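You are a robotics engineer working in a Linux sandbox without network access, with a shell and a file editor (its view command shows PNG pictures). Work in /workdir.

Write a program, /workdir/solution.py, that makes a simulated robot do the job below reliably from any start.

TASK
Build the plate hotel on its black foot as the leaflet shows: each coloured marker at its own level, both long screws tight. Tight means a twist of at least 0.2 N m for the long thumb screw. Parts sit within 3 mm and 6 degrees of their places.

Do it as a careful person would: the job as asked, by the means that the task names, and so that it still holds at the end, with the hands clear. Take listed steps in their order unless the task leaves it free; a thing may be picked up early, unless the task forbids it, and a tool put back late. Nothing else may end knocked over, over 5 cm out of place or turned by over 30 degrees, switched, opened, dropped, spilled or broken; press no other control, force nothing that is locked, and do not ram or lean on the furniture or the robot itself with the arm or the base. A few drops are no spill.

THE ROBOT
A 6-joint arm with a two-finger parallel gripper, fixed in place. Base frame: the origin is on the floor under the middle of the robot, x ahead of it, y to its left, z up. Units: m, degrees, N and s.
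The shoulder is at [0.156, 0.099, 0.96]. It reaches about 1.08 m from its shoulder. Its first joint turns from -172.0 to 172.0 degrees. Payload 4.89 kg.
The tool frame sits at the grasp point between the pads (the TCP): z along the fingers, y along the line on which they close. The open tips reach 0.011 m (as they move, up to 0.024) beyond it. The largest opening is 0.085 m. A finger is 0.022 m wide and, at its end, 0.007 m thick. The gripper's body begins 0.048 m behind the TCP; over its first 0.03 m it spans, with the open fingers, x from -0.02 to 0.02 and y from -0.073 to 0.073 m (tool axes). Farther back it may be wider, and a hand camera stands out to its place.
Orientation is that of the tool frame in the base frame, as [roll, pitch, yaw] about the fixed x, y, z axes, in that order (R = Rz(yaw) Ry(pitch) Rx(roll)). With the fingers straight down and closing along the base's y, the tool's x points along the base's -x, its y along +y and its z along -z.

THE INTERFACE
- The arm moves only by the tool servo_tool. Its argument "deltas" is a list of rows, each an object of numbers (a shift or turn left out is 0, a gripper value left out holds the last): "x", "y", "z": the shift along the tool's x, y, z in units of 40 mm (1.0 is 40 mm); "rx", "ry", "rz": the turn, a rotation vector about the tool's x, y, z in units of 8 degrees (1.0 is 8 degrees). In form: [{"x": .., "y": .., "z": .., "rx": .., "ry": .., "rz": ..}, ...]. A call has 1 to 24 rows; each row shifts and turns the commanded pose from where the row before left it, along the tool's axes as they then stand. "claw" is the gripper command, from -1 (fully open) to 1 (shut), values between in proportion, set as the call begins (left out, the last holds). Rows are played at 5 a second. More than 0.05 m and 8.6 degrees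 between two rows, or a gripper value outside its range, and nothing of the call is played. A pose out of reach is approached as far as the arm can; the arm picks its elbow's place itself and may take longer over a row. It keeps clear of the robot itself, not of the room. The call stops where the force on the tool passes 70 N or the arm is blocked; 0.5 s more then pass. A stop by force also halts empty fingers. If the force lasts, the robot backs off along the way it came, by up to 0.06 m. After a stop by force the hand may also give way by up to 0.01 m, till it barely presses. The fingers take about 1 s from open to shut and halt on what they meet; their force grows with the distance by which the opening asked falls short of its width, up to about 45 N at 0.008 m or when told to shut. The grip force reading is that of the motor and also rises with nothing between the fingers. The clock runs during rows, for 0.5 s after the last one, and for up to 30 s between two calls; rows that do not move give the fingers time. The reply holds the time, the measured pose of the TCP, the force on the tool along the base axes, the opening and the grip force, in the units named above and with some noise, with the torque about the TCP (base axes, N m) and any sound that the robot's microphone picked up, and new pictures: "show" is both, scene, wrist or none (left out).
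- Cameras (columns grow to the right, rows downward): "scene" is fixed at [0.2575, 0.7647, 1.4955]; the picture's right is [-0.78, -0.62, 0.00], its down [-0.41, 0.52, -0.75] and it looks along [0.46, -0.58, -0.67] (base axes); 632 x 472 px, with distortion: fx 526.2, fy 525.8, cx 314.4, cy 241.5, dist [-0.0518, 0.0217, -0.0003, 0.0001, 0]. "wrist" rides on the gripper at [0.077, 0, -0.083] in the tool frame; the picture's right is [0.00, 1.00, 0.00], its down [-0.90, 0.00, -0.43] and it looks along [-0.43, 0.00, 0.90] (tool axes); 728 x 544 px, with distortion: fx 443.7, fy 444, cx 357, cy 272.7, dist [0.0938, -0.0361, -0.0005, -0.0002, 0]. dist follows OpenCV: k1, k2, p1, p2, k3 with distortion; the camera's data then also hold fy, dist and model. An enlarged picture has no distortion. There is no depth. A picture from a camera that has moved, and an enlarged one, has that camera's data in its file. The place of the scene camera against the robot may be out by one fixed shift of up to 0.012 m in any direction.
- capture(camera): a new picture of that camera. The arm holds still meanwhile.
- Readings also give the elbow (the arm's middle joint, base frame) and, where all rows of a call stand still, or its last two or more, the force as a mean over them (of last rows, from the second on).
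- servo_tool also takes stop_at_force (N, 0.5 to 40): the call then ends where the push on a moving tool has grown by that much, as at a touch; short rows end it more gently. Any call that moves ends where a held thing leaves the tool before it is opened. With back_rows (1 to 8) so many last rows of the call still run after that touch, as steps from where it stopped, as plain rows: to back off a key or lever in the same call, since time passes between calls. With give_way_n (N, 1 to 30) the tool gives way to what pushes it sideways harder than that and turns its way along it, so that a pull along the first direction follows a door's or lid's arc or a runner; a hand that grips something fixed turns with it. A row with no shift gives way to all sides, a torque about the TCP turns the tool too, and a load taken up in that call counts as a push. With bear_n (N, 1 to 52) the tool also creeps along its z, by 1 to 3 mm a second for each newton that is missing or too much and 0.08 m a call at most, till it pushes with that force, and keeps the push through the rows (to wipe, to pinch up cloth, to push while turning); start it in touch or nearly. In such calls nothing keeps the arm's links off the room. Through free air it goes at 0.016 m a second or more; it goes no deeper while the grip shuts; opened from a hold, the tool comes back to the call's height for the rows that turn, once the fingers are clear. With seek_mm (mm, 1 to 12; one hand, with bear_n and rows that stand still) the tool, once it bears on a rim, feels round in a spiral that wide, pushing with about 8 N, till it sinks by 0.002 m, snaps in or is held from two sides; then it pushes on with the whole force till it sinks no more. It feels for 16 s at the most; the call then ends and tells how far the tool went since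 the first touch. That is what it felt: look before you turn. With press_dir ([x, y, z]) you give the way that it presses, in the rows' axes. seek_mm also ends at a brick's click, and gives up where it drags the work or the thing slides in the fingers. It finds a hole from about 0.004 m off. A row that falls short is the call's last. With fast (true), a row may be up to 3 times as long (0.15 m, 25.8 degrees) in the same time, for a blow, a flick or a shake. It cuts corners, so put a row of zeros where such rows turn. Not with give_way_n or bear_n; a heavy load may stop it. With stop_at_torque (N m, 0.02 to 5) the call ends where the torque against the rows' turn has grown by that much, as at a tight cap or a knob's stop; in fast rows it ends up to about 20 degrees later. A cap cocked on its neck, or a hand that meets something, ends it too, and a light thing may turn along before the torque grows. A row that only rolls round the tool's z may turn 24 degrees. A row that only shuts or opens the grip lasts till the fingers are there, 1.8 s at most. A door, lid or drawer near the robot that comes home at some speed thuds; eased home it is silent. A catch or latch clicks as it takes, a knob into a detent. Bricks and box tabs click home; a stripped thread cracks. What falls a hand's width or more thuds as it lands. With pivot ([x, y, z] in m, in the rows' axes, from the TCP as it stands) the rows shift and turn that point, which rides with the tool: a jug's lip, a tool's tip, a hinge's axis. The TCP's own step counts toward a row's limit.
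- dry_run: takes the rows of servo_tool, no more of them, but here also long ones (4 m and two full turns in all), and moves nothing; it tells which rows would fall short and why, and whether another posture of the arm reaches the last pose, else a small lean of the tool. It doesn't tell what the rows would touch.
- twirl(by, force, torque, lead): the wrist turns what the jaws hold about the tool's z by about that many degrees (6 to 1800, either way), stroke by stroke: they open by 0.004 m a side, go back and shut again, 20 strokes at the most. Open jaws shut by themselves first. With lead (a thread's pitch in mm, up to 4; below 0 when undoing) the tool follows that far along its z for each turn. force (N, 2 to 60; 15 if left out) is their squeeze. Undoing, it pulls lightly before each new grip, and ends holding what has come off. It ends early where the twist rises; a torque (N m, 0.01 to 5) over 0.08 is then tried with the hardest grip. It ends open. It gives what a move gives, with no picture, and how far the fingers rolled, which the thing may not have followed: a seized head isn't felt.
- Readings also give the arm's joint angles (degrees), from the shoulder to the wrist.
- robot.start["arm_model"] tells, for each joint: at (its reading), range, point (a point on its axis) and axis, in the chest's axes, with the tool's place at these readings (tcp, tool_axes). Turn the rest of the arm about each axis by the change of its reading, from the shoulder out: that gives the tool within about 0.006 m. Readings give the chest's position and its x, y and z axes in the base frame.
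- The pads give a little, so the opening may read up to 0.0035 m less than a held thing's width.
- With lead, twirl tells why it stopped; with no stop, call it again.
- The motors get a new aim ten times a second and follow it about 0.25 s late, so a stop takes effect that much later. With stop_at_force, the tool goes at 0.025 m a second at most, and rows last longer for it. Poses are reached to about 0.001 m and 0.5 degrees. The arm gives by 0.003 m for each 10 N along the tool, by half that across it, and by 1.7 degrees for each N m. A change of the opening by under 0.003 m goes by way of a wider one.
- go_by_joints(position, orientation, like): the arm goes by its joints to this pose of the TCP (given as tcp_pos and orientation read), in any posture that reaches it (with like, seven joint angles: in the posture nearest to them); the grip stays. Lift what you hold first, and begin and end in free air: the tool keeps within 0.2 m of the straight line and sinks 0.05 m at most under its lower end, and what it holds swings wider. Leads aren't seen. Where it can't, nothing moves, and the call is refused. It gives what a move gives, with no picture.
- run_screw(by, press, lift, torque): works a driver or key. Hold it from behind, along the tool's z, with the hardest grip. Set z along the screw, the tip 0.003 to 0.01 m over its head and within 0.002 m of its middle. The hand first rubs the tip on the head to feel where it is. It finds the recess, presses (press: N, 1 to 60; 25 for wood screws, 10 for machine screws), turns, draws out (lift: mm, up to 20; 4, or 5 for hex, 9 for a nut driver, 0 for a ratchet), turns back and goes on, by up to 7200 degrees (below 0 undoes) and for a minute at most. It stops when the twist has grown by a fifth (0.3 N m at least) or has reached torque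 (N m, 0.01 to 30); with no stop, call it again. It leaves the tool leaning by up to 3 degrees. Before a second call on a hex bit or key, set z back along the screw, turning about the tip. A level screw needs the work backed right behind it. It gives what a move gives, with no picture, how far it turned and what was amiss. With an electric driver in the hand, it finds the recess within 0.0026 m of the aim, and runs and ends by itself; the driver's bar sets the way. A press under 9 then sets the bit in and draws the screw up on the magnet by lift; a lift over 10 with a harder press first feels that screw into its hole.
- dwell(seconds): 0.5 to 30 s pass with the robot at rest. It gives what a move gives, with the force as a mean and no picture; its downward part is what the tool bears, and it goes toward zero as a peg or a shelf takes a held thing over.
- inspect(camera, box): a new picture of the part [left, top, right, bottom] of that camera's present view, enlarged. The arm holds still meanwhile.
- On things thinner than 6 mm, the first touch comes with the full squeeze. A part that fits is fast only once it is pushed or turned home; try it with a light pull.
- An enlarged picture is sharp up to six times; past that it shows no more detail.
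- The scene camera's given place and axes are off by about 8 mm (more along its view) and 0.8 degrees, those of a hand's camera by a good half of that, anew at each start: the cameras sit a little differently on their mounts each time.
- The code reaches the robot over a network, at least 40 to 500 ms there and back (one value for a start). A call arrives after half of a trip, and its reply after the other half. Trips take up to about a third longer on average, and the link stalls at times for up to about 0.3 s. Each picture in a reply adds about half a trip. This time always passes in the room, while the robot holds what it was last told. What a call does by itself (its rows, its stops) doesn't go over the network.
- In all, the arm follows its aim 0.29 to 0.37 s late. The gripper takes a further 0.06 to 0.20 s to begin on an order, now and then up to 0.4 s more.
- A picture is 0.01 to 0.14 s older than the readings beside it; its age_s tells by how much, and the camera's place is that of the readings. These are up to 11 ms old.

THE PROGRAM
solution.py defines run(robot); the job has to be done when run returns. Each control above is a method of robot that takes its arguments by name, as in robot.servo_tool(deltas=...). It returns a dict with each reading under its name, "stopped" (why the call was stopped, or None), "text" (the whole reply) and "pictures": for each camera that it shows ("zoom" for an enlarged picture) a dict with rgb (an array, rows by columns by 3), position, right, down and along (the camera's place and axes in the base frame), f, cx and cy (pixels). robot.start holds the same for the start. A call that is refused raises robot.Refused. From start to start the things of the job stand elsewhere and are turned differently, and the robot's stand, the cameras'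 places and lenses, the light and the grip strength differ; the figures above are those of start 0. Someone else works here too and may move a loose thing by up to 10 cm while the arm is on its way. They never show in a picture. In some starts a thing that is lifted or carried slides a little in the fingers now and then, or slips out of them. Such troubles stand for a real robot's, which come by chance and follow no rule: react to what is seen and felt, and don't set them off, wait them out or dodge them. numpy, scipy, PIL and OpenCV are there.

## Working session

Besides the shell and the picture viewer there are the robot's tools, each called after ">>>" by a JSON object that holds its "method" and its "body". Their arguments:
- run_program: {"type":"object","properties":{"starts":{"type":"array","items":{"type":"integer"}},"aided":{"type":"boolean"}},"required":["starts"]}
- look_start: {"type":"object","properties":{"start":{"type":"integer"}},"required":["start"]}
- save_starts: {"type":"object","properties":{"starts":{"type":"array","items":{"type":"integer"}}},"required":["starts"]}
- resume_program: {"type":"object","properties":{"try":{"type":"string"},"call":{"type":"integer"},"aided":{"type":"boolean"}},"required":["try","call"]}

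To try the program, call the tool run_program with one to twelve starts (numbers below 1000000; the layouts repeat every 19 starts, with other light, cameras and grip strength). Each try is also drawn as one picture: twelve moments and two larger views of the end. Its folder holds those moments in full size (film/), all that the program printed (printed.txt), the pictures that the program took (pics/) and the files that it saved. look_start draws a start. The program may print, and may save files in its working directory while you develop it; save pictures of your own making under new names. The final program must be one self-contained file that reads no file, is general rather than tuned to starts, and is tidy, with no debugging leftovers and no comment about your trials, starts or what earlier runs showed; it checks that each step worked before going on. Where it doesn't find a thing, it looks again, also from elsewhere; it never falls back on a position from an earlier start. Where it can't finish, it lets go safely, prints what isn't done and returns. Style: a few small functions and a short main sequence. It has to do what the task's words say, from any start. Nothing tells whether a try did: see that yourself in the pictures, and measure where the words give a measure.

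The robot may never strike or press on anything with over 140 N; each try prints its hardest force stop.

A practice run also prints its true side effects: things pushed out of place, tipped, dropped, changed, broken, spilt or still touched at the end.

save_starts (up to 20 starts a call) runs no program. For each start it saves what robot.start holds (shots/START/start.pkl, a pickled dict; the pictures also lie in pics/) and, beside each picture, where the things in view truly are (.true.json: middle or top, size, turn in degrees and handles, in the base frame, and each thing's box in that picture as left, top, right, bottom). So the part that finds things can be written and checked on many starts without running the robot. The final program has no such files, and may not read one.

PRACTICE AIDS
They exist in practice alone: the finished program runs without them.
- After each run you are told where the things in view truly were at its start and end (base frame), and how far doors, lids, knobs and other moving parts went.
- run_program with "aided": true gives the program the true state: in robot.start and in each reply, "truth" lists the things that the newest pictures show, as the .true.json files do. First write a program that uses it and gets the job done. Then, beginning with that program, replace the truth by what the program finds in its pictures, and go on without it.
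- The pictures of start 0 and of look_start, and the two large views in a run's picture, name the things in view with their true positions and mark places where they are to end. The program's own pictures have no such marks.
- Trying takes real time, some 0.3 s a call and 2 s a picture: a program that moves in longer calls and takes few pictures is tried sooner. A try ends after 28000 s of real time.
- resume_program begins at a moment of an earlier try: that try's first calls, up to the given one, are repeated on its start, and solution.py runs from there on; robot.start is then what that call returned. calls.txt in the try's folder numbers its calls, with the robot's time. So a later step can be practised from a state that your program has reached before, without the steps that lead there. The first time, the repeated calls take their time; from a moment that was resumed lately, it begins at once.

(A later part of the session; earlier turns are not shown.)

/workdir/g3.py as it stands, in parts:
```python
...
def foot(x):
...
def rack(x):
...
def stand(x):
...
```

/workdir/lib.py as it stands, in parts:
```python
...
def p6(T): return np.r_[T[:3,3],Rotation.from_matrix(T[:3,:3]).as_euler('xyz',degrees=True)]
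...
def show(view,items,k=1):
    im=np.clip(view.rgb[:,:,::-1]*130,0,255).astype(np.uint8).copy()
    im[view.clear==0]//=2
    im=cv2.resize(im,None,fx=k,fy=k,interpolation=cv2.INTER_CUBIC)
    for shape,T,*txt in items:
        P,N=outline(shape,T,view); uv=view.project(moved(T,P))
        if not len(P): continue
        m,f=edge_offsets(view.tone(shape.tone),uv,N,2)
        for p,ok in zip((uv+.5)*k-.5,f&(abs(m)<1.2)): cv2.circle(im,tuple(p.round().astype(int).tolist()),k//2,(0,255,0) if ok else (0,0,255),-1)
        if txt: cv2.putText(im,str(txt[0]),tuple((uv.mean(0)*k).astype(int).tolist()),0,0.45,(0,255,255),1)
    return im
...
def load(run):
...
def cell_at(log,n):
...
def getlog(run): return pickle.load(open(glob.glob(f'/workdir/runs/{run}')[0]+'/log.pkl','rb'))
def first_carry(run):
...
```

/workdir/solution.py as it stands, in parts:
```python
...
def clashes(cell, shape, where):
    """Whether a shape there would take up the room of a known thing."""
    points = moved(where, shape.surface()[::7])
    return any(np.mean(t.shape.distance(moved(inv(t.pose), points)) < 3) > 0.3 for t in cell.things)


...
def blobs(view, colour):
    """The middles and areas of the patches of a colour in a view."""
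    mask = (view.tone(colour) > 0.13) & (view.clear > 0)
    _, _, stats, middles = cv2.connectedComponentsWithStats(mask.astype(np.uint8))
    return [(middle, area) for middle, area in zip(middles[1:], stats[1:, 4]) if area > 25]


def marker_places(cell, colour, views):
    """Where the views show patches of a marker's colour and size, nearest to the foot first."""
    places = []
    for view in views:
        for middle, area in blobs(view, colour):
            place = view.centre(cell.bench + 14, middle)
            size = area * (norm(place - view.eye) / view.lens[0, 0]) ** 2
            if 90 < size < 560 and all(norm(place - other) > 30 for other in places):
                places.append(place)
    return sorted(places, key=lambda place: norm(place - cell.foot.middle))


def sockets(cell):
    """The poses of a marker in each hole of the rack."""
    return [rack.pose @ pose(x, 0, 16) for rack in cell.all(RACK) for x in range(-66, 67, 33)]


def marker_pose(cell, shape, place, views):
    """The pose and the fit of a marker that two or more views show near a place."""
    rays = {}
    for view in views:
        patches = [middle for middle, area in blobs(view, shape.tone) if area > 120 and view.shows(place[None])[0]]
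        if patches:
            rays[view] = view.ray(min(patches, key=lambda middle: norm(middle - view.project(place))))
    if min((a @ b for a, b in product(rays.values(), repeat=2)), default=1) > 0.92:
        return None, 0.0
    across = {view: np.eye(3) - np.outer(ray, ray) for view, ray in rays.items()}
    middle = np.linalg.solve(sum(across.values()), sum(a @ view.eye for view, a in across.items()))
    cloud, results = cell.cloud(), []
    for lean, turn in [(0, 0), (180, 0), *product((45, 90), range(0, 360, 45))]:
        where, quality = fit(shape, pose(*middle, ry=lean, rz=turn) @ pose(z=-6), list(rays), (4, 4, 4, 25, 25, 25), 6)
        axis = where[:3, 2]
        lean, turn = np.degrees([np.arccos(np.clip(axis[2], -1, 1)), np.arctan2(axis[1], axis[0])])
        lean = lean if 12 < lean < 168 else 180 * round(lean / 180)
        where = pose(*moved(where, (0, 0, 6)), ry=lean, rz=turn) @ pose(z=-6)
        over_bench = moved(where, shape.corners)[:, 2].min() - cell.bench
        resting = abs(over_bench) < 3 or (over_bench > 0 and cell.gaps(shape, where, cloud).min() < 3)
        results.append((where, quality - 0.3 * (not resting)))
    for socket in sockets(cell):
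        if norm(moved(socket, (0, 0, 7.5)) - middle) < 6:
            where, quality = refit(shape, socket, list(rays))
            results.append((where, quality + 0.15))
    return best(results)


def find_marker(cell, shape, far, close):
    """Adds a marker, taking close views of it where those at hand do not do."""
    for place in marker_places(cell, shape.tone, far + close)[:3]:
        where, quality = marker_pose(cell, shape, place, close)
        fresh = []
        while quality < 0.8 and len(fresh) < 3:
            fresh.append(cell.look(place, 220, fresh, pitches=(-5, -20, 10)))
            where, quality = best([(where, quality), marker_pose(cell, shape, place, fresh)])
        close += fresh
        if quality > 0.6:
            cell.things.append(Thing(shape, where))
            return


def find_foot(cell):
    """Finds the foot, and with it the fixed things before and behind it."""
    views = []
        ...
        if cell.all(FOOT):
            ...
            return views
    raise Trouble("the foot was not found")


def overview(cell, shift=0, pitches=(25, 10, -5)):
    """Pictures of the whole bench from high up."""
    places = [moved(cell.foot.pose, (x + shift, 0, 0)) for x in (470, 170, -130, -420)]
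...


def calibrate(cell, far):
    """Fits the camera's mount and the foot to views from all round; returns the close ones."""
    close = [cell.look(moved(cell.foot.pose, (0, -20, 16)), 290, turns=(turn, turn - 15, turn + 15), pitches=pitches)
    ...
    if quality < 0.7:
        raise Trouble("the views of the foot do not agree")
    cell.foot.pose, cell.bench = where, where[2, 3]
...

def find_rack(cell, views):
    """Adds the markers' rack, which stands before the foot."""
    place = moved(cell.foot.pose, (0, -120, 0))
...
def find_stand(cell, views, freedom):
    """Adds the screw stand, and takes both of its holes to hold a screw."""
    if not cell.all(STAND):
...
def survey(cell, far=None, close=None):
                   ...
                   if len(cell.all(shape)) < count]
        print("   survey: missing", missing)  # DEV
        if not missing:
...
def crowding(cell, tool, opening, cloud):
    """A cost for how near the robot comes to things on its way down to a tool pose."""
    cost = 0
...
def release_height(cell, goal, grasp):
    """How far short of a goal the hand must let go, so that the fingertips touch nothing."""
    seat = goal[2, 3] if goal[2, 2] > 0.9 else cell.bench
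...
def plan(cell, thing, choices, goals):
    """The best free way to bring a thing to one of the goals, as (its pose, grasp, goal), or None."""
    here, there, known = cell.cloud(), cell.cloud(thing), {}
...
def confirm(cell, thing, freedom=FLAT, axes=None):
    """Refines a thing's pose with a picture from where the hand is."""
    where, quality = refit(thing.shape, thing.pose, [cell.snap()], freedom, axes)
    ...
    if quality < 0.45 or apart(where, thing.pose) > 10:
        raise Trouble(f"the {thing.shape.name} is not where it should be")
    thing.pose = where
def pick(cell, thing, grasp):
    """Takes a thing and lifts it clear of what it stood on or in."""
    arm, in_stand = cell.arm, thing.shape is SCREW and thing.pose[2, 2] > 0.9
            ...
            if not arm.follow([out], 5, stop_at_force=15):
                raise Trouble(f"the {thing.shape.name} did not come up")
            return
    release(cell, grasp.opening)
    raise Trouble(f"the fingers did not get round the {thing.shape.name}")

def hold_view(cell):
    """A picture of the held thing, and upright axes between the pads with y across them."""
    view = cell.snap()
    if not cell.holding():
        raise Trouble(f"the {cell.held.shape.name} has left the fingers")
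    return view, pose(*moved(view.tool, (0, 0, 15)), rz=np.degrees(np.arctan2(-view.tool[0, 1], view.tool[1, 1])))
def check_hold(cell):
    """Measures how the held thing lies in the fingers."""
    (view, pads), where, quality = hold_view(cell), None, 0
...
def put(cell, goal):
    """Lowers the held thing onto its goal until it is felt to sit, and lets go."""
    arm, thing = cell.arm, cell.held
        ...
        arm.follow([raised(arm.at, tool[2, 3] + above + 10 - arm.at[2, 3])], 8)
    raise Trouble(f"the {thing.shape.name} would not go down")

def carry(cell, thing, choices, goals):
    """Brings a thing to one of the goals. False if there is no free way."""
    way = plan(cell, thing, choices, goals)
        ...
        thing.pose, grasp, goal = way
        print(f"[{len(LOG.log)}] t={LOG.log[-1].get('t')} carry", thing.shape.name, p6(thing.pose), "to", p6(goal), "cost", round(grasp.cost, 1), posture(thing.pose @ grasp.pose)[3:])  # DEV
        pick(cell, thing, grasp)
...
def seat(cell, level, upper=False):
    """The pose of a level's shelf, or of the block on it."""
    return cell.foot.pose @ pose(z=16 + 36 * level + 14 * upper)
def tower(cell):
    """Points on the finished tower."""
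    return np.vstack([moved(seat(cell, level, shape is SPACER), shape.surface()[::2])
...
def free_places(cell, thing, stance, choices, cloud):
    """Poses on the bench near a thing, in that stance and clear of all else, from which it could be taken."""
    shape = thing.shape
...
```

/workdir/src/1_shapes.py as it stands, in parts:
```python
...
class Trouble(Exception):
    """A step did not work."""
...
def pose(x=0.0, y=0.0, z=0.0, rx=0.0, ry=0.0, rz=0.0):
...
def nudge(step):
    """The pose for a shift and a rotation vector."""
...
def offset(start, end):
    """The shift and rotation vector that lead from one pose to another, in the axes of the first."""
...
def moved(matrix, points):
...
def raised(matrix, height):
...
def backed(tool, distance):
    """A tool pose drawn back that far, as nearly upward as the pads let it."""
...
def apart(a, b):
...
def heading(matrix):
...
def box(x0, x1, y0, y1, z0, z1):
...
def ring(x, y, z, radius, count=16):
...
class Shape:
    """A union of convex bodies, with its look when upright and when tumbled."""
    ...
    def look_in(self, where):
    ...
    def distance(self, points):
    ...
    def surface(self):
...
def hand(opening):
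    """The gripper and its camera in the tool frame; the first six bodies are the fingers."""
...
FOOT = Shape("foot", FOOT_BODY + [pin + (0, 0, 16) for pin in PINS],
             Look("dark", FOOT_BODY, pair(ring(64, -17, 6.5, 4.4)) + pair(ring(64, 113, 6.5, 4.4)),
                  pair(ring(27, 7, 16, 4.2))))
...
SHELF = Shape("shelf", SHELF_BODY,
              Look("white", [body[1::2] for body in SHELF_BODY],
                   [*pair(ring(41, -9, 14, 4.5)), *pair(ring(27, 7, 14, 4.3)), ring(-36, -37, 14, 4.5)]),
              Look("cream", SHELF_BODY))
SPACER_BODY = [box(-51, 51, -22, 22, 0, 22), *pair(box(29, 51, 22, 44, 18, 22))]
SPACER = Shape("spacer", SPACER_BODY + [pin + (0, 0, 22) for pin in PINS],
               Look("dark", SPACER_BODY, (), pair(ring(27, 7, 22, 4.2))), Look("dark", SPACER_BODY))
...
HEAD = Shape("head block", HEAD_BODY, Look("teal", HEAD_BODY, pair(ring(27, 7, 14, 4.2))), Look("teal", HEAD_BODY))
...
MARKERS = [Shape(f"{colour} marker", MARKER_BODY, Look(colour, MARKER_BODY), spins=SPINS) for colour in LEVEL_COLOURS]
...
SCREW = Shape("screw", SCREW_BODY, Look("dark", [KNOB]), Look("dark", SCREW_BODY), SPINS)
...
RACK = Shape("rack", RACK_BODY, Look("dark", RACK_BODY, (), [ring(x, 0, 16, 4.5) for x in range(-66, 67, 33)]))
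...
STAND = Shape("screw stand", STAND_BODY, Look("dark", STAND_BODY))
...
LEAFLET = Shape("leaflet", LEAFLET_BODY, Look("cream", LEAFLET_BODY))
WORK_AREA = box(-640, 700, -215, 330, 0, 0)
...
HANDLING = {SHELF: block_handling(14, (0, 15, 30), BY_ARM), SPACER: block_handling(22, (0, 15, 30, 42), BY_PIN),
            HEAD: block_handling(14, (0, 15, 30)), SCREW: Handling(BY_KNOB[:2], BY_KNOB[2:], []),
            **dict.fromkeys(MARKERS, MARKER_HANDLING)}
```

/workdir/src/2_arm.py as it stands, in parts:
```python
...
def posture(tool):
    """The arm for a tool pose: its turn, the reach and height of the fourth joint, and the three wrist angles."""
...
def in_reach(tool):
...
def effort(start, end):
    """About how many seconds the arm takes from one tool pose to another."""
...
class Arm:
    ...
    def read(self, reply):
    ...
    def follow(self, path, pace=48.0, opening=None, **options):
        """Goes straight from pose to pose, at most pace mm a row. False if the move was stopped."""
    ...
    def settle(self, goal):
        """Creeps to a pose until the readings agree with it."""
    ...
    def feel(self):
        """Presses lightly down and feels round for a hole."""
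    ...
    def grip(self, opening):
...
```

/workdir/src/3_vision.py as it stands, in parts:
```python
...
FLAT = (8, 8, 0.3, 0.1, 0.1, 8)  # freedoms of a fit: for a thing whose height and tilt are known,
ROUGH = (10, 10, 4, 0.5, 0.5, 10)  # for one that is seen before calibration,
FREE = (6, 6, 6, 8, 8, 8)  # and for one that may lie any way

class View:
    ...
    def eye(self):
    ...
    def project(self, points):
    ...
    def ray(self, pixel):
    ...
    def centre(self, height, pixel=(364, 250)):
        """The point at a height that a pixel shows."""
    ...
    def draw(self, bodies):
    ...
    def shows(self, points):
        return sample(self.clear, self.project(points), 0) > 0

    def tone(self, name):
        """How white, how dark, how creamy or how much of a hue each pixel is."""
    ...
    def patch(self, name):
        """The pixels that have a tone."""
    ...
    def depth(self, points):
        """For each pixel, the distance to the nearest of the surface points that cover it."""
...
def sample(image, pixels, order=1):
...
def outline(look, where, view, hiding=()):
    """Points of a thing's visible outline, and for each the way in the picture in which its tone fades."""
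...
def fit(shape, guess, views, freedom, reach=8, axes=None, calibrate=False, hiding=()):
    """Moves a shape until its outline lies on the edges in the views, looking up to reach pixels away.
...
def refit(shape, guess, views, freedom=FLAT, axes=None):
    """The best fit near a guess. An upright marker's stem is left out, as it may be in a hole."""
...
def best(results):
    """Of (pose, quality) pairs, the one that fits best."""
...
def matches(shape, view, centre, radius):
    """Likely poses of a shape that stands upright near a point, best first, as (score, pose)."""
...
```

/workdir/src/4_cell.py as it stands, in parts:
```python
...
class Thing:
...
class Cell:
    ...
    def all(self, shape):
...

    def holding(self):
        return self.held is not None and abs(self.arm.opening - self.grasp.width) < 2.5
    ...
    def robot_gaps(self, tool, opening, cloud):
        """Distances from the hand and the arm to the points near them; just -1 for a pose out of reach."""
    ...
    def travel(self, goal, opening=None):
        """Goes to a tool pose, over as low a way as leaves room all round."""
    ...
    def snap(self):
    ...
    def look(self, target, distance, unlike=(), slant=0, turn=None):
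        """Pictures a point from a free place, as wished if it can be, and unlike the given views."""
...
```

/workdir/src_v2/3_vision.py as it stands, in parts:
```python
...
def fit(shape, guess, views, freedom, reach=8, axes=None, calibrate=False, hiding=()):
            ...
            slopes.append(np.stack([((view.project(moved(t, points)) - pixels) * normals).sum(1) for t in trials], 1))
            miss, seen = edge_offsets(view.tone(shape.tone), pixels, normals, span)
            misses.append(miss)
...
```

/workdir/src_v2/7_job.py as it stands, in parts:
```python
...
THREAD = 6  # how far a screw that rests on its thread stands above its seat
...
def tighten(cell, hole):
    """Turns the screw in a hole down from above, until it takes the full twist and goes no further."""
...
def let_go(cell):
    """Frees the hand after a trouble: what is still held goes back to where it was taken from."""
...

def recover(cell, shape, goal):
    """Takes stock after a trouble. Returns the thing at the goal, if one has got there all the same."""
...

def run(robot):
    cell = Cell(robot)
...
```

```bash
cd /workdir && cat > src/5_finding.py <<'E'
# ---------------------------------------------------------------- finding what stands upright

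STOCK = {SHELF: 5, SPACER: 4, HEAD: 1, SCREW: 2, **dict.fromkeys(MARKERS, 1)}


def missing(cell, shape):
    return len(cell.all(shape)) < STOCK.get(shape, 1)


def clashes(cell, shape, where):
    """Whether a shape there would take up the room of a known thing."""
    points = moved(where, shape.surface()[::7])
    return any(np.mean(t.shape.distance(moved(inv(t.pose), points)) < 3) > 0.3 for t in cell.things)


def spot(cell, shape, views, freedom=FLAT):
    """Adds the missing things of a shape that the views show upright on the bench."""
    half_turn = pose(*shape.middle[:2], rz=180) @ pose(*-shape.middle[:2])
    hits = [(score, where, view) for view in views if missing(cell, shape)
            for score, where in matches(shape, view, view.centre(cell.bench), 400)[:14]]
    doubtful = []
    for _, where, view in sorted(hits, key=lambda hit: -hit[0]):
        if missing(cell, shape) and not clashes(cell, shape, where):
            closer = matches(shape, view, np.r_[moved(where, shape.middle)[:2], cell.bench], 15)[:1]
            where, quality = best(fit(shape, guess @ turn, [view], freedom, 6)
                                  for _, guess in closer for turn in (np.eye(4), half_turn))
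            if quality > 0.72 and view.shows(moved(where, np.vstack(shape.look.bodies))).mean() > 0.8:
                if quality < 0.88:
                    doubtful.append((quality, where))
                elif not clashes(cell, shape, where):
                    cell.things.append(Thing(shape, where))
    for _, where in sorted(doubtful, key=lambda item: -item[0]):
        if missing(cell, shape) and not clashes(cell, shape, where):
            cell.things.append(Thing(shape, where))


def find_foot(cell):
    """Finds the foot, and with it the leaflet behind it; returns the views taken."""
    views = []
    for x, y in ((720, -40), (650, 200), (650, -280), (800, -40), (550, -40)):
        views.append(cell.look(np.array([x, y, cell.bench]), 620, views[3:]))
        spot(cell, FOOT, views[-1:], ROUGH)
        if cell.all(FOOT):
            cell.foot = cell.all(FOOT)[0]
            cell.things.append(Thing(LEAFLET, cell.foot.pose))
            return views
    raise Trouble("the foot was not found")


def overview(cell, shift=0, slant=0):
    """Pictures of the whole bench from high up."""
    places = [moved(cell.foot.pose, (x + shift, 0, 0)) for x in (470, 170, -130, -420)]
    places.sort(key=lambda place: place[1], reverse=cell.arm.at[1, 3] > cell.foot.pose[1, 3])
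    return [cell.look(place, 620, slant=slant) for place in places]


def calibrate(cell, far):
    """Fits the camera's mount and the foot to views from all round; returns the close ones."""
    close = [cell.look(moved(cell.foot.pose, (0, -20, 16)), 290, slant=slant, turn=turn)
             for turn, slant in ((-90, 30), (0, 45), (90, 30), (150, 0))]
    views = close + [view for view in far if view.shows(cell.foot.middle)]
    where, quality = fit(FOOT, cell.foot.pose, views, (10, 10, 5, 0, 0, 3), 24, calibrate=True)
    where, quality = fit(FOOT, pose(*where[:3, 3], rz=heading(where)), views, (1, 1, 1, 0, 0, 1), 3, calibrate=True)
    print("   calibrated", p6(where), round(quality, 2))  # DEV
    if quality < 0.7:
        raise Trouble("the views of the foot do not agree")
    cell.foot.pose, cell.bench = where, where[2, 3]
    cell.things = [cell.foot, Thing(LEAFLET, where)]
    return close


def find_rack(cell, views):
    """Adds the markers' rack, which stands before the foot."""
    place = moved(cell.foot.pose, (0, -120, 0))
    hits = [hit for view in views if missing(cell, RACK) and view.shows(place)
            for hit in matches(RACK, view, place, 130)]
    where, quality = best(refit(RACK, guess, views) for _, guess in sorted(hits, key=lambda hit: -hit[0])[:3])
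    if quality > 0.5:
        cell.things.append(Thing(RACK, where))


def find_stand(cell, views, freedom=FLAT):
    """Adds the screw stand, and takes both of its holes to hold a screw."""
    if missing(cell, STAND):
        spot(cell, STAND, views, freedom)
        cell.things += [Thing(SCREW, stand.pose @ pose(x, 0, 185)) for stand in cell.all(STAND) for x in (-30, 30)]


def close_views(cell, target, distance, count):
    views = []
    for _ in range(count):
        views.append(cell.look(target, distance, views, 30 * bool(views)))
    return views


def screw_is_at(cell, where):
    found, quality = refit(SCREW, where, close_views(cell, where[:3, 3], 300, 2), (2, 2, 2, 0.5, 0.5, 2))
    print("   screw_is_at", offset(where, found), round(quality, 2))  # DEV
    return quality > 0.5 and apart(found, where) < 8


# ---------------------------------------------------------------- finding the markers

def blobs(view, colour):
    """The middles and areas of the patches of a colour in a view."""
    _, _, stats, middles = cv2.connectedComponentsWithStats(view.patch(colour).astype(np.uint8))
    return [(middle, area) for middle, area in zip(middles[1:], stats[1:, 4]) if area > 25]


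def marker_places(cell, colour, views):
    """Where the views show patches of a marker's colour and size, nearest to the foot first."""
    places = []
    for view in views:
        for middle, area in blobs(view, colour):
            place = view.centre(cell.bench + 14, middle)
            size = area * (norm(place - view.eye) / view.lens[0, 0]) ** 2
            if 90 < size < 560 and all(norm(place - other) > 30 for other in places):
                places.append(place)
    return sorted(places, key=lambda place: norm(place - cell.foot.middle))


def sockets(cell):
    """The poses of a marker in each hole of the rack."""
    return [rack.pose @ pose(x, 0, 16) for rack in cell.all(RACK) for x in range(-66, 67, 33)]


def marker_pose(cell, shape, place, views):
    """The pose and the fit of a marker that two or more views show near a place."""
    rays = {}
    for view in views:
        patches = [middle for middle, area in blobs(view, shape.look.tone) if area > 120 and view.shows(place)]
        if patches:
            rays[view] = view.ray(min(patches, key=lambda middle: norm(middle - view.project(place))))
    if min((a @ b for a, b in product(rays.values(), repeat=2)), default=1) > 0.92:
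        return None, 0.0
    across = {view: np.eye(3) - np.outer(ray, ray) for view, ray in rays.items()}
    middle = np.linalg.solve(sum(across.values()), sum(a @ view.eye for view, a in across.items()))
    cloud, results = cell.cloud(), []
    for lean, turn in [(0, 0), (180, 0), *product((45, 90), range(0, 360, 45))]:
        where, quality = fit(shape, pose(*middle, ry=lean, rz=turn) @ pose(z=-6), list(rays), (4, 4, 4, 25, 25, 25), 6)
        axis = where[:3, 2]
        lean, turn = np.degrees([np.arccos(np.clip(axis[2], -1, 1)), np.arctan2(axis[1], axis[0])])
        lean = lean if 12 < lean % 90 < 78 else 90 * round(lean / 90)
        where = pose(*moved(where, (0, 0, 6)), ry=lean, rz=turn) @ pose(z=-6)
        over_bench = moved(where, shape.corners)[:, 2].min() - cell.bench
        where = raised(where, -over_bench) if -3 < over_bench < 1 else where
        resting = abs(over_bench) < 3 or (over_bench > 0 and cell.gaps(shape, where, cloud).min() < 3)
        results.append((where, quality - 0.3 * (not resting)))
    for socket in sockets(cell) + [shelf.pose @ TAB for shelf in cell.all(SHELF)]:
        if norm(moved(socket, (0, 0, 7.5)) - middle) < 6:
            where, quality = refit(shape, socket, list(rays))
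            results.append((where, quality + 0.15))
    return best(results)


def find_marker(cell, shape, far, close):
    """Adds a marker, taking close views of it where those at hand do not do."""
    for place in marker_places(cell, shape.look.tone, far + close)[:3]:
        where, quality = marker_pose(cell, shape, place, close)
        fresh = []
        while quality < 0.8 and len(fresh) < 3:
            fresh.append(cell.look(place, 220, fresh, 30))
            where, quality = best([(where, quality), marker_pose(cell, shape, place, fresh)])
        close += fresh
        print("   marker", shape.name, where is not None and p6(where), round(quality, 2), len(fresh))  # DEV
        if quality > 0.6:
            cell.things.append(Thing(shape, where))
            return


# ---------------------------------------------------------------- finding what has fallen

def evidence(cell, tone, views, points):
    """How well the views agree that a yet unknown thing of a tone fills each of the points."""
    alike = [moved(thing.pose, body) for thing in cell.things if thing.shape.tumbled.tone == tone
             for body in thing.shape.bodies]
    cloud, total = cell.cloud(), 0
    for view in views:
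        unexplained = view.draw([moved(cell.foot.pose, WORK_AREA)]) > cv2.dilate(view.draw(alike), np.ones((5, 5)))
        vote = np.where(view.patch(tone), 0.2 + 0.8 * unexplained, -1.5) * view.clear
        pixels = view.project(points)
        in_sight = norm(points - view.eye, axis=-1) < sample(view.depth(cloud), pixels, 0) + 4
        total = total + sample(vote, pixels, 0) * in_sight
    return total


def search(cell, shape, views, region, pitch):
    """Different poses, best first, in which a shape fills the room that the views leave for it in a region."""
    low, high = region.min(0), region.max(0)
    low[2], high[2] = cell.bench, cell.bench + 280
    grid = np.stack(np.meshgrid(*map(np.arange, low, high, [pitch] * 3), indexing="ij"), -1)
    field = evidence(cell, shape.tumbled.tone, views, grid)
    random = np.random.default_rng(0)
    body = random.permutation(Shape("", shape.tumbled.bodies).surface())[:200] - shape.middle

    def scores(places, turns):
        points = places[:, None] + body @ turns.as_matrix().transpose(0, 2, 1)
        return map_coordinates(field, ((points - low) / pitch).T, order=1, cval=-len(views)).mean(0)

    count, odds = 30000, np.maximum(field.ravel(), 0.001) ** 4
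    turns = Rotation.from_euler("xz", np.c_[random.random(count) ** 2 * 180, random.random(count) * 360], degrees=True)
    turns = turns * Rotation.from_euler("z", random.random((count, 1)) * 360, degrees=True)
    places = random.choice(grid.reshape(-1, 3), count, p=odds / odds.sum()) - turns.apply(random.choice(body, count))
    score = scores(places, turns)
    for size in np.geomspace(12, 1.5, 90):
        keep = np.argsort(-score)[:int(60 * size)]
        places, turns, score = places[keep], turns[keep], score[keep]
        steps = random.normal(0, size / 2, (2, len(keep), 3))
        tried = places + steps[0], Rotation.from_rotvec(steps[1], degrees=True) * turns
        new = scores(*tried)
        better = new > score
        places[better], turns[better], score[better] = tried[0][better], tried[1][better], new[better]
    found = []
    for index in np.argsort(-score):
        where = nudge(np.r_[places[index], turns[index].as_rotvec(degrees=True)]) @ pose(*-shape.middle)
        if score[index] > 0.2 and all(norm(offset(other, where)) > 12 for other in found):
            found.append(where)
    return found


def settled(cell, shape, where, quality):
    """A fitted pose, laid flat if it nearly is, and its quality, less if the thing could not rest there."""
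    flat = pose(*where[:2, 3], cell.bench, rz=heading(where))
    if abs(moved(where, shape.corners) - moved(flat, shape.corners)).max() < 2.5:
        return flat, quality + 0.05
    points = moved(where, shape.surface())
    gap = min(points[:, 2].min() - cell.bench, cdist(points[::3], cell.cloud()[::3]).min() - 3)
    return where, quality - 0.3 * (abs(gap) > 4)


def find_stray(cell, shape, far):
    """Adds a thing that may lie any way, after a close look at the likely places. False if there is none."""
    looked = []
    for rough in search(cell, shape, far, moved(cell.foot.pose, WORK_AREA), 7):
        place = moved(rough, shape.middle)
        if len(looked) < 2 and all(norm(place - other) > 120 for other in looked):
            looked.append(place)
            views = close_views(cell, place, 370, 4)
            guesses = search(cell, shape, views, place + box(-190, 190, -190, 190, 0, 0), 4)[:16]
            where, quality = best(settled(cell, shape, *fit(shape, guess, views, FREE, 10)) for guess in guesses)
            print(f"   [{len(LOG.log)}] stray", shape.name, place, where is not None and p6(where), round(quality, 2))  # DEV
            if quality > 0.45:
                cell.things.append(Thing(shape, where))
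                return True
    return False


def survey(cell, far, close):
    """Adds all things that are not known; looks from other places while any is missing."""
    for shift, slant in ((0, 0), (130, 30), (-100, -15)):
        views = overview(cell, shift, slant) if shift else far
        find_stand(cell, views)
        find_rack(cell, views + close)
        for shape in STOCK:
            if shape in MARKERS and missing(cell, shape):
                find_marker(cell, shape, views, close)
            while shape not in MARKERS and missing(cell, shape) and find_stray(cell, shape, views):
                pass
        print("   survey: missing", [shape.name for shape in STOCK if missing(cell, shape)])  # DEV
        if not any(missing(cell, shape) for shape in STOCK):
            return


E
python3 - <<'E'
p='/workdir/src/3_vision.py'; s=open(p).read()
s=s.replace('''        return sample(self.clear, self.project(points), 0) > 0
''','''        """The share of the points that lie in the free part of the picture."""
        return sample(self.clear, self.project(np.atleast_2d(points)), 0).mean()
''')
open(p,'w').write(s)
p='/workdir/src/5_finding.py'; s=open(p).read()
s=s.replace('np.vstack(shape.look.bodies))).mean() > 0.8','np.vstack(shape.look.bodies))) > 0.8')
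open(p,'w').write(s)
p='/workdir/src/1_shapes.py'; s=open(p).read()
s=s.replace('''SPACER_BODY = [''','''TAB = pose(-36, -37, 14)  # a marker's place on its shelf
SPACER_BODY = [''')
open(p,'w').write(s)
E
cat > src/6_handling.py <<'E'
# ---------------------------------------------------------------- taking and placing

HOVER = 45


def crowding(cell, tool, opening, cloud):
    """A cost for how near the robot comes to things on its way down to a tool pose."""
    cost = 0
    for height in (0, 20, HOVER):
        gaps = cell.robot_gaps(backed(tool, height), opening, cloud)
        if gaps.min() < 0.8 or abs(tool[2, 1]) > 0.8:
            return np.inf
        cost = max(cost, np.exp(-gaps / 2).sum())
    return cost


def can_take(cell, shape, where, choices, cloud):
    return any(crowding(cell, where @ spin @ grasp.pose, grasp.opening, cloud) < 25
               for grasp in choices if grasp.opening - grasp.width > 8 for spin in shape.spins)


def release_height(cell, goal, grasp):
    """How far short of a goal the hand must let go, so that the fingertips touch nothing."""
    seat = goal[2, 3] if goal[2, 2] > 0.9 else cell.bench
    return max(0, seat + 1.2 - moved(goal @ grasp.pose, hand(grasp.width).bodies[0])[:, 2].min())


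def plan(cell, thing, choices, goals):
    """The best free way to bring a thing to one of the goals, as (its pose, grasp, goal), or None."""
    here, there, known = cell.cloud(), cell.cloud(thing), {}
    headroom = 240 if thing.shape is SCREW else HOVER
    least, way = 60, None
    for grasp, spin in product(sorted(choices, key=lambda grasp: grasp.cost), thing.shape.spins):
        start = thing.pose @ spin @ grasp.pose
        cost = grasp.cost + effort(cell.arm.aim, start) / 4
        cost += crowding(cell, start, grasp.opening, here) if cost < least else 0
        for goal in goals if cost < least else ():
            key = (grasp.opening, *(goal @ grasp.pose).round(2).ravel())
            if key not in known:
                short = release_height(cell, goal, grasp)
                end = raised(goal, short) @ grasp.pose
                fits = short < 6 and in_reach(raised(end, headroom))
                known[key] = short / 2 + crowding(cell, end, grasp.opening, there) if fits else np.inf
            if cost + known[key] < least:
                total = cost + known[key] + effort(start, goal @ grasp.pose) / 4
                if total < least:
                    least, way = total, (thing.pose @ spin, grasp, goal)
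    return way


def confirm(cell, thing, freedom=FLAT, axes=None):
    """Refines a thing's pose with a picture from where the hand is."""
    where, quality = refit(thing.shape, thing.pose, [cell.snap()], freedom, axes)
    print("   confirm", thing.shape.name, offset(thing.pose, where), round(quality, 2))  # DEV
    if quality < (0.45 if thing.pose[2, 2] > 0.999 else 0.25) or apart(where, thing.pose) > 10:
        raise Trouble(f"the {thing.shape.name} is not where it should be")
    thing.pose = where


def way_out(cell, thing):
    """The pose to draw a thing to, from which it is free to rise."""
    if thing.shape is SCREW and thing.pose[2, 2] > 0.9:
        return thing.pose @ pose(z=55)
    cloud = cell.cloud(thing)

    def room(shift, shares):
        way = [pose(*share * shift) @ thing.pose for share in shares]
        way += [raised(way[-1], height) for height in range(10, 200, 10)]
        return min(0.5, *(cell.gaps(thing.shape, where, cloud).min() for where in way))

    up = np.array([0, 0, 25])
    if room(up, [1]) < 0.5:
        aside = [shift for rise in (40, 12) for shift in ring(0, 0, rise, 60)]
        return pose(*max(aside, key=lambda shift: room(shift, (0.15, 0.3, 0.6, 1)))) @ thing.pose
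    return pose(*up) @ thing.pose


def pick(cell, thing, grasp):
    """Takes a thing and lifts it clear of what it stood on or in."""
    arm = cell.arm
    cell.travel(backed(thing.pose @ grasp.pose, HOVER), grasp.opening)
    if thing.shape is SCREW and thing.pose[2, 2] > 0.9:
        confirm(cell, thing, (0.5, 0.5, 0.5, 2, 2, 0), thing.pose @ pose(z=-158))
    else:
        confirm(cell, thing)
    tool = thing.pose @ grasp.pose
    arm.settle(backed(tool, 28))
    arm.follow([tool], 5, stop_at_force=5)
    if apart(arm.at, tool) < 3:
        x, _, z = offset(arm.at, tool)[:3]
        cell.held, cell.grasp, cell.in_hand = thing, grasp, pose(x, 0, z) @ inv(grasp.pose)
        arm.grip(0)
        print("   gripped", offset(tool, arm.at), arm.opening)  # DEV
        if cell.holding():
            if not arm.follow([way_out(cell, thing) @ grasp.pose], 5, stop_at_force=15):
                raise Trouble(f"the {thing.shape.name} did not come up")
            return
    release(cell, grasp.opening)
    raise Trouble(f"the fingers did not get round the {thing.shape.name}")


def hold_view(cell):
    """A picture of the held thing, and upright axes between the pads with y across them."""
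    view = cell.snap()
    if not cell.holding():
        raise Trouble(f"the {cell.held.shape.name} has left the fingers")
    return view, pose(*moved(view.tool, (0, 0, 15)), rz=np.degrees(np.arctan2(-view.tool[0, 1], view.tool[1, 1])))


def check_hold(cell):
    """Measures how the held thing lies in the fingers."""
    (view, pads), where, quality = hold_view(cell), None, 0
    for x, z in ((0, 0), (0, -4), (0, -8), (-4, -2), (4, -2)):
        if quality < 0.75:
            guess = pads @ pose(x, 0, z) @ inv(pads) @ view.tool @ cell.in_hand
            where, quality = best([(where, quality), fit(cell.held.shape, guess, [view], IN_HAND, 12, pads)])
    print("   hold", offset(pads, where @ inv(view.tool @ cell.in_hand) @ pads), round(quality, 2))  # DEV
    if quality > 0.5:
        cell.in_hand = inv(view.tool) @ where


def release(cell, opening):
    cell.arm.grip(opening)
    cell.held = None
    cell.arm.follow([backed(cell.arm.aim, HOVER)], 12)


def put(cell, goal):
    """Lowers the held thing onto its goal until it is felt to sit, and lets go."""
    arm, thing = cell.arm, cell.held
    above = 25 if thing.shape is SHELF else 14
    short = release_height(cell, goal, cell.grasp)
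    cell.travel(raised(goal, above + 10) @ inv(cell.in_hand))
    for _ in range(4):
        check_hold(cell)
        tool = goal @ inv(cell.in_hand)
        arm.settle(raised(tool, above))
        arm.follow([raised(tool, short or -3)], 3, stop_at_force=6)
        print("   put", thing.shape.name, (arm.at @ cell.in_hand)[:3, 3] - goal[:3, 3], round(short, 1))  # DEV
        if cell.holding() and arm.at[2, 3] - tool[2, 3] > short + 2.5:
            arm.feel()
            print("   felt", (arm.at @ cell.in_hand)[:3, 3] - goal[:3, 3])  # DEV
        if arm.at[2, 3] - tool[2, 3] < short + 2.5:
            thing.pose = goal
            release(cell, cell.grasp.opening)
            return confirm(cell, thing)
        arm.follow([raised(arm.at, tool[2, 3] + above + 10 - arm.at[2, 3])], 8)
    raise Trouble(f"the {thing.shape.name} would not go down")


def carry(cell, thing, choices, goals):
    """Brings a thing to one of the goals. False if there is no free way."""
    way = plan(cell, thing, choices, [goal @ spin for goal in goals for spin in thing.shape.spins])
    if way:
        cell.sought = thing
        thing.pose, grasp, goal = way
        print(f"[{len(LOG.log)}] t={LOG.log[-1].get('t')} carry", thing.shape.name, p6(thing.pose), "to", p6(goal), "cost", round(grasp.cost, 1), posture(thing.pose @ grasp.pose)[3:])  # DEV
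        pick(cell, thing, grasp)
        (insert if thing.shape is SCREW else put)(cell, goal)
        cell.sought = None
    return bool(way)


# ---------------------------------------------------------------- making awkward things ready

def seat(cell, level, upper=False):
    """The pose of a level's shelf, or of the block on it."""
    return cell.foot.pose @ pose(z=16 + 36 * level + 14 * upper)


def tower(cell):
    """Points on the finished tower."""
    return np.vstack([moved(seat(cell, level, shape is SPACER), shape.surface()[::2])
                      for level in range(5) for shape in (SHELF, SPACER)])


def is_ready(cell, thing):
    """Whether a thing stands so that it can be taken even with the tower built."""
    ghost = tower(cell)
    return (thing.pose[2, 2] > 0.7 and cell.gaps(thing.shape, raised(thing.pose, 5), ghost).min() > 15
            and can_take(cell, thing.shape, thing.pose, HANDLING[thing.shape].usual, np.vstack([cell.cloud(thing), ghost])))


def free_places(cell, thing, stance, choices):
    """Poses on the bench near a thing, in that stance and clear of all else, from which it could be taken."""
    shape, cloud = thing.shape, np.vstack([cell.cloud(thing), tower(cell)])
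    places = [cell.foot.pose @ pose(x, y) for x, y in product(range(-400, 521, 40), range(-160, 161, 40))]
    for place, turn in product(sorted(places, key=lambda place: apart(place, thing.pose)), range(0, 360, 45)):
        where = place @ pose(rz=turn) @ stance
        over_edge = moved(inv(cell.foot.pose) @ where, shape.corners)[:, 1].min() < WORK_AREA[:, 1].min()
        if (not over_edge and cell.gaps(shape, raised(where, 1), cloud).min() > 18
                and can_take(cell, shape, where, choices, cloud)):
            yield where


def improve(cell, thing):
    """Brings a thing to the best place and stance that one move can give it. False if there is none."""
    usual, makeshift, rests = HANDLING[thing.shape]
    holes = [hole for hole in sockets(cell) if thing.shape in MARKERS
             and all(apart(hole, other.pose) > 18 for other in cell.things if other.shape in MARKERS)]
    return carry(cell, thing, usual + makeshift, holes) or any(
        carry(cell, thing, usual + makeshift, list(islice(free_places(cell, thing, *rest), 24))) for rest in rests)


def make_ready(cell, thing):
    """Moves a thing, or what is in its way, until it is ready."""
    for _ in range(5):
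        near = [other for other in cell.loose() if cdist(other.surface(), [thing.middle]).min() < 60]
        near.sort(key=lambda other: norm(other.middle - thing.middle))
        if is_ready(cell, thing) or not any(improve(cell, other) for other in near):
            return


E
python3 - <<'E'
p='/workdir/src/3_vision.py'; s=open(p).read()
s=s.replace('''FREE = (6, 6, 6, 8, 8, 8)  # and for one that may lie any way''','''IN_HAND = (1, 0.6, 4, 1, 4, 1)  # for one that may have slid between the pads,
FREE = (6, 6, 6, 8, 8, 8)  # and for one that may lie any way''')
open(p,'w').write(s)
p='/workdir/src/4_cell.py'; s=open(p).read()
s=s.replace('''    def holding(self):''','''    def loose(self):
        """The stacking parts and markers that are yet to be built in."""
        return [thing for thing in self.things if thing.shape in (SHELF, SPACER, HEAD, *MARKERS) and not thing.placed]

    def holding(self):''')
open(p,'w').write(s)
p='/workdir/src/7_job.py'; s=open(p).read()
a=s.index('def recover('); b=s.index('def run(')
s=s[:a]+'''def unmoved(thing, views):
    """Whether one of the views shows a thing where it was."""
    return any(fit(thing.shape, thing.pose, [view], (2, 2, 0, 0, 0, 1), 3)[1] > 0.6
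               for view in views if view.shows(thing.middle))


def recover(cell, shape, goal):
    """Frees the hand after a trouble, forgets what is no longer seen in its place and finds it anew."""
    let_go(cell)
    views = overview(cell)
    cell.things = [thing for thing in cell.things if thing.placed or thing.shape in (FOOT, LEAFLET)
                   or (thing is not cell.sought and thing.shape not in (STAND, SCREW) and unmoved(thing, views))]
    find_stand(cell, views)
    if shape is SCREW:
        for screw in [screw for screw in cell.all(SCREW) if not screw.placed]:
            if not screw_is_at(cell, screw.pose):
                cell.things.remove(screw)
        if missing(cell, SCREW) and screw_is_at(cell, goal):
            cell.things.append(Thing(SCREW, goal))
    print("   lost", [shape.name for shape in (*STOCK, RACK, STAND) if missing(cell, shape)])  # DEV
    survey(cell, views, [])


def fetch(cell, shape, goal):
    """Brings a loose thing of a shape to a goal, and returns it; one that lies on others goes first."""
    usual, makeshift, _ = HANDLING[shape]
    things = sorted((thing for thing in cell.all(shape) if not thing.placed),
                    key=lambda thing: apart(thing.pose, goal) - 1000 * (abs(thing.pose[2, 3] - cell.bench) > 2))
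    for thing in things:
        if any(norm(offset(thing.pose @ spin, goal)) < (9 if shape in MARKERS else 2.5) for spin in shape.spins):
            return thing
        for other in cell.loose():
            if other is not thing:
                make_ready(cell, other)
        if carry(cell, thing, usual, [goal]):
            return thing
        make_ready(cell, thing)
        if carry(cell, thing, usual, [goal]) or carry(cell, thing, makeshift, [goal]):
            return thing
    raise Trouble(f"no {shape.name} was found that can be taken")


def install(cell, shape, goal):
    """Puts a thing of a shape in its place in the hotel; after a trouble, looks round and tries again."""
    for attempt in range(8):
        try:
            if attempt:
                recover(cell, shape, goal)
            thing = fetch(cell, shape, goal)
            thing.placed = True
            return thing
        except Trouble as trouble:
            print(f"Looking again: {trouble}.")
    raise Trouble(f"a {shape.name} could not be put in its place")


def get_bearings(cell):
    """Calibrates the camera on the foot and finds all things."""
    far = find_foot(cell) + overview(cell)
    find_stand(cell, far, ROUGH)
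    close = calibrate(cell, far)
    for shape in (SHELF, SPACER, HEAD):
        spot(cell, shape, far[-4:])
    survey(cell, far[-4:], close)
    for t in cell.things: print("  ", t.shape.name, p6(t.pose))  # DEV


def build(cell):
    get_bearings(cell)
    for level, marker in enumerate(MARKERS):
        shelf = install(cell, SHELF, seat(cell, level))
        install(cell, marker, shelf.pose @ TAB)
        block = install(cell, SPACER if level < 4 else HEAD, seat(cell, level, upper=True))
    for x in (-27, 27):
        hole = block.pose @ pose(x, 7, 14)
        install(cell, SCREW, raised(hole, THREAD))
        tighten(cell, hole)


'''+s[b:]
open(p,'w').write(s)
p='/workdir/lib.py'; s=open(p).read()
s=s.replace("P,N=outline(shape,T,view)","P,N=outline(shape.look_in(T),T,view)").replace("view.tone(shape.tone)","view.tone(shape.look_in(T).tone)")
s+='''
class _L: log=[{}]
LOG=_L
def fake_carry(cell,thing,choices,goals):
    t0=time.time(); way=plan(cell,thing,choices,[g@s for g in goals for s in thing.shape.spins])
    if way:
        w,g,goal=way; d=g.pose[:3,2]
        print('    move',thing.shape.name,p6(w)[:3],'tilt %.0f'%np.degrees(np.arccos(np.clip(w[2,2],-1,1))),'->',p6(goal)[:3],'tilt %.0f'%np.degrees(np.arccos(np.clip(goal[2,2],-1,1))),'lean %.0f'%np.degrees(np.arccos(-d[2])),'w',g.width,g.opening,'crowd %.1f'%crowding(cell,w@g.pose,g.opening,cell.cloud()),'%.1fs'%(time.time()-t0))
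        thing.pose=goal; cell.arm.aim=raised(goal@g.pose,45)
    return bool(way)
'''
open(p,'w').write(s)
E
cat > t3.py <<'E'
import lib
from lib import *
lib.carry=fake_carry
for s in (190,191,193,196,199,201,207):
    log=getlog(f'017_start{s}'); c=cell_at(log,first_carry(f'017_start{s}')); t0=time.time(); print(s)
    for t in c.loose():
        make_ready(c,t)
    print('  not ready:',[(t.shape.name,p6(t.pose)) for t in c.loose() if not is_ready(c,t)],'%.0fs'%(time.time()-t0))
E
python3 t3.py 2>&1 | grep -v -i 'gimbal\|as_euler'
```

```text
190
    move spacer [939.3 156.8 740.2] tilt 0 -> [930.1 209.7 740.2] tilt 0 lean 0 w 44 56 crowd 5.1 0.5s
    move red marker [573.3  -7.3 754.9] tilt 180 -> [850.  169.9 747.7] tilt 90 lean 125 w 15 27 crowd 1.7 1.0s
    move red marker [850.  169.9 747.7] tilt 90 -> [648.1 -15.8 756.4] tilt 0 lean 45 w 15 27 crowd 1.8 1.5s
    move blue marker [859.1  62.6 755.1] tilt 0 -> [648.4 116.2 756.4] tilt 0 lean 20 w 15 27 crowd 1.9 5.8s
  not ready: [] 21s
191
    move spacer [ 964.2 -299.9  739.1] tilt 0 -> [ 899.9 -280.1  739.1] tilt 0 lean 30 w 8 20 crowd 4.9 0.8s
    move spacer [979.1 303.4 739.1] tilt 0 -> [ 699.8 -440.   739.1] tilt 0 lean 42 w 44 56 crowd 5.6 0.9s
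    move yellow marker [756.9  19.6 748.8] tilt 0 -> [698.5  66.  755.1] tilt 0 lean 20 w 15 27 crowd 2.3 8.3s
    move blue marker [758.9  34.1 746.2] tilt 93 -> [940.1 239.9 746.6] tilt 90 lean 90 w 15 27 crowd 1.8 1.4s
    move blue marker [940.1 239.9 746.6] tilt 90 -> [698.3 -66.  755.1] tilt 0 lean 45 w 15 27 crowd 1.8 1.2s
  not ready: [] 29s
193
    move spacer [ 925.3 -450.6  739.8] tilt 0 -> [ 849.9 -449.9  739.8] tilt 0 lean 30 w 8 20 crowd 4.9 0.7s
    move purple marker [ 699.1 -102.   749.5] tilt 0 -> [648.3 -17.  755.8] tilt 0 lean 20 w 15 27 crowd 2.1 8.2s
    move green marker [ 690.4 -125.   754.5] tilt 180 -> [689.8 110.  754.8] tilt 180 lean 180 w 15 27 crowd 5.4 2.0s
    move green marker [689.8 110.  754.8] tilt 180 -> [609.8 190.  747.3] tilt 90 lean 125 w 15 27 crowd 16.8 2.0s
    move green marker [609.8 190.  747.3] tilt 90 -> [648.3  16.  755.8] tilt 0 lean 45 w 15 27 crowd 2.0 1.9s
  not ready: [] 56s
196
    move yellow marker [584.1 -48.7 748.5] tilt 92 -> [ 498.2 -100.   755.6] tilt 0 lean 45 w 15 27 crowd 2.2 1.2s
    move purple marker [565.8 -95.2 750.5] tilt 0 -> [ 498.1 -166.   755.6] tilt 0 lean 20 w 15 27 crowd 1.9 6.8s
  not ready: [] 8s
199
    move spacer [927.9 -51.6 741.2] tilt 0 -> [ 930.  -149.9  741.2] tilt 0 lean 0 w 44 56 crowd 6.4 0.7s
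    move red marker [710.3  22.8 747.8] tilt 88 -> [610.  -70.  748.7] tilt 90 lean 90 w 15 27 crowd 3.2 0.8s
    move red marker [610.  -70.  748.7] tilt 90 -> [660.1 -22.2 757.4] tilt 0 lean 45 w 15 27 crowd 2.7 2.1s
    move green marker [749.7 -11.2 756.9] tilt 0 -> [662.6  10.7 757.4] tilt 0 lean 20 w 15 27 crowd 1.8 7.1s
    move blue marker [701.8 106.4 749.1] tilt 95 -> [ 610.  -110.   748.7] tilt 90 lean 90 w 15 27 crowd 3.6 1.2s
    move blue marker [ 610.  -110.   748.7] tilt 90 -> [669.9 109.4 757.4] tilt 0 lean 45 w 15 27 crowd 1.8 1.6s
    move purple marker [734.4  38.8 750.1] tilt 37 -> [667.4  76.5 757.4] tilt 0 lean 35 w 15 27 crowd 6.0 2.6s
  not ready: [] 26s
201
    move green marker [ 604.8 -163.8  750.1] tilt 0 -> [548.2 -33.9 755.5] tilt 0 lean 20 w 15 27 crowd 1.6 5.9s
    move blue marker [632.5 -67.1 748.6] tilt 94 -> [709.8 179.9 746.8] tilt 90 lean 90 w 15 27 crowd 8.0 1.0s
    move blue marker [709.8 179.9 746.8] tilt 90 -> [548.2 -66.9 755.5] tilt 0 lean 45 w 15 27 crowd 1.9 2.4s
  not ready: [] 18s
207
    move red marker [590.8  21.  747.2] tilt 89 -> [ 750.  -279.7  748.7] tilt 90 lean 90 w 15 27 crowd 14.3 1.3s
    move red marker [ 750.  -279.7  748.7] tilt 90 -> [548.2   0.1 757.2] tilt 0 lean 45 w 15 27 crowd 1.8 1.5s
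    move yellow marker [633.2  39.  747.9] tilt 92 -> [ 750.  -279.7  748.7] tilt 90 lean 90 w 15 21 crowd 12.0 0.9s
    move yellow marker [ 750.  -279.7  748.7] tilt 90 -> [548.2 -32.9 757.2] tilt 0 lean 45 w 15 27 crowd 1.8 1.4s
    move green marker [629.3 -53.  750.3] tilt 0 -> [548.2  66.1 757.2] tilt 0 lean 20 w 15 27 crowd 1.8 5.3s
  not ready: [] 20s
```

```bash
cd /workdir && python3 - <<'E'
from lib import *
for s in (197,200,205):
    log=getlog(f'017_start{s}')
    for e in [e for e in log if e['call']=='twirl'][:3]:
        print(s,{k:e[k] for k in e if k in('stopped','fingers rolled','strokes','wrist_torque','opening')}, e['tcp_pos'][2])
print([k for k in e]); print(e['text'][:900])
E
```

```text
197 {'stopped': None, 'wrist_torque': [-0.03, -0.02, 0.0], 'opening': 0.0388, 'fingers rolled': 1070.0, 'strokes': 7} 0.9587
197 {'stopped': 'the twist at the wrist rose to the torque asked for', 'wrist_torque': [-0.02, 0.0, -0.01], 'opening': 0.0391, 'fingers rolled': 743.0, 'strokes': 7} 0.9586
197 {'stopped': 'the twist at the wrist rose to the torque asked for', 'wrist_torque': [0.01, 0.01, -0.01], 'opening': 0.0391, 'fingers rolled': 0.0, 'strokes': 2} 0.9587
200 {'stopped': None, 'wrist_torque': [0.03, 0.03, -0.03], 'opening': 0.0405, 'fingers rolled': 1070.0, 'strokes': 7} 0.9602
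200 {'stopped': 'the twist at the wrist rose to the torque asked for', 'wrist_torque': [-0.02, -0.02, -0.01], 'opening': 0.0398, 'fingers rolled': 745.0, 'strokes': 7} 0.9599
200 {'stopped': 'the twist at the wrist rose to the torque asked for', 'wrist_torque': [-0.04, 0.02, -0.03], 'opening': 0.0387, 'fingers rolled': 0.0, 'strokes': 2} 0.96
205 {'stopped': None, 'wrist_torque': [0.01, 0.04, 0.02], 'opening': 0.0391, 'fingers rolled': 1070.0, 'strokes': 7} 0.9593
205 {'stopped': 'the twist at the wrist rose to the torque asked for', 'wrist_torque': [-0.01, -0.01, 0.0], 'opening': 0.0391, 'fingers rolled': 726.0, 'strokes': 7} 0.9578
205 {'stopped': 'the twist at the wrist rose to the torque asked for', 'wrist_torque': [0.02, 0.05, 0.03], 'opening': 0.0391, 'fingers rolled': 5.0, 'strokes': 2} 0.9578
['stopped', 'text', 't', 'tcp_pos', 'orientation', 'ft_force', 'mean force', 'wrist_torque', 'opening', 'finger_force', 'joint angles', 'elbow', 'chest position', 'chest axes', 'fingers rolled', 'strokes', 'truth', 'pics', 'call', 'kw', 'mount', 'state']
t: 923.1
tcp_pos: [0.7774, -0.1233, 0.9578]
orientation: [-180.0, -0.9, 135.8]
ft_force: [0.0, -0.2, 0.4]
mean force: [0.16, 0.15, 0.04]
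wrist_torque: [0.02, 0.05, 0.03]
opening: 0.0391
finger_force: 0.1
joint angles: [-20.5, 34.7, 0.0, 71.4, 105.3, 89.7, 23.7]
elbow: [0.2902, -0.0772, 1.3088]
chest position: [-0.0002, -0.0001, 0.9601]
chest axes: [[1.0, 0.0, 0.0], [0.0, 1.0, 0.0], [0.0, 0.0, 1.0]]
fingers rolled: 5.0
strokes: 2
stopped: the twist at the wrist rose to the torque asked for
```

```bash
cd /workdir && python3 - <<'E'
from lib import *
import collections
c=collections.Counter()
for r in glob.glob('runs/01[567]*'):
    try: log=pickle.load(open(r+'/log.pkl','rb'))
    except Exception: continue
    for e in log:
        if e['call']=='twirl': print(r[5:],e['fingers rolled'],e['strokes'],e['stopped'])
E
```

```text
015_start8 1070.0 7 None
015_start8 680.0 6 it turns too hard, or the strokes slip, at about 0.26 N m
015_start8 36.0 2 the twist at the wrist rose to the torque asked for
015_start8 248.0 4 the twist at the wrist rose to the torque asked for
015_start8 1070.0 7 None
015_start8 744.0 7 the twist at the wrist rose to the torque asked for
015_start8 0.0 2 the twist at the wrist rose to the torque asked for
015_start8 0.0 2 the twist at the wrist rose to the torque asked for
017_start197 1070.0 7 None
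017_start197 743.0 7 the twist at the wrist rose to the torque asked for
017_start197 0.0 2 the twist at the wrist rose to the torque asked for
017_start197 1070.0 7 None
017_start197 742.0 7 the twist at the wrist rose to the torque asked for
017_start197 0.0 2 the twist at the wrist rose to the torque asked for
017_start205 1070.0 7 None
017_start205 726.0 7 the twist at the wrist rose to the torque asked for
017_start205 5.0 2 the twist at the wrist rose to the torque asked for
017_start205 1080.0 7 None
017_start205 745.0 7 the twist at the wrist rose to the torque asked for
017_start205 0.0 2 the twist at the wrist rose to the torque asked for
015_start5 1060.0 7 None
015_start5 742.0 8 the twist at the wrist rose to the torque asked for
015_start5 8.0 2 the twist at the wrist rose to the torque asked for
015_start5 311.0 9 the twist at the wrist rose to the torque asked for
015_start5 1060.0 7 None
015_start5 759.0 7 the twist at the wrist rose to the torque asked for
015_start5 0.0 2 the twist at the wrist rose to the torque asked for
015_start5 0.0 2 the twist at the wrist rose to the torque asked for
017_start202 1070.0 7 None
017_start202 721.0 7 the twist at the wrist rose to the torque asked for
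017_start202 0.0 2 the twist at the wrist rose to the torque asked for
017_start202 1070.0 7 None
017_start202 747.0 7 the twist at the wrist rose to the torque asked for
017_start202 5.0 2 the twist at the wrist rose to the torque asked for
017_start200 1070.0 7 None
017_start200 745.0 7 the twist at the wrist rose to the torque asked for
017_start200 0.0 2 the twist at the wrist rose to the torque asked for
017_start200 1070.0 7 None
017_start200 745.0 7 the twist at the wrist rose to the torque asked for
017_start200 0.0 2 the twist at the wrist rose to the torque asked for
```

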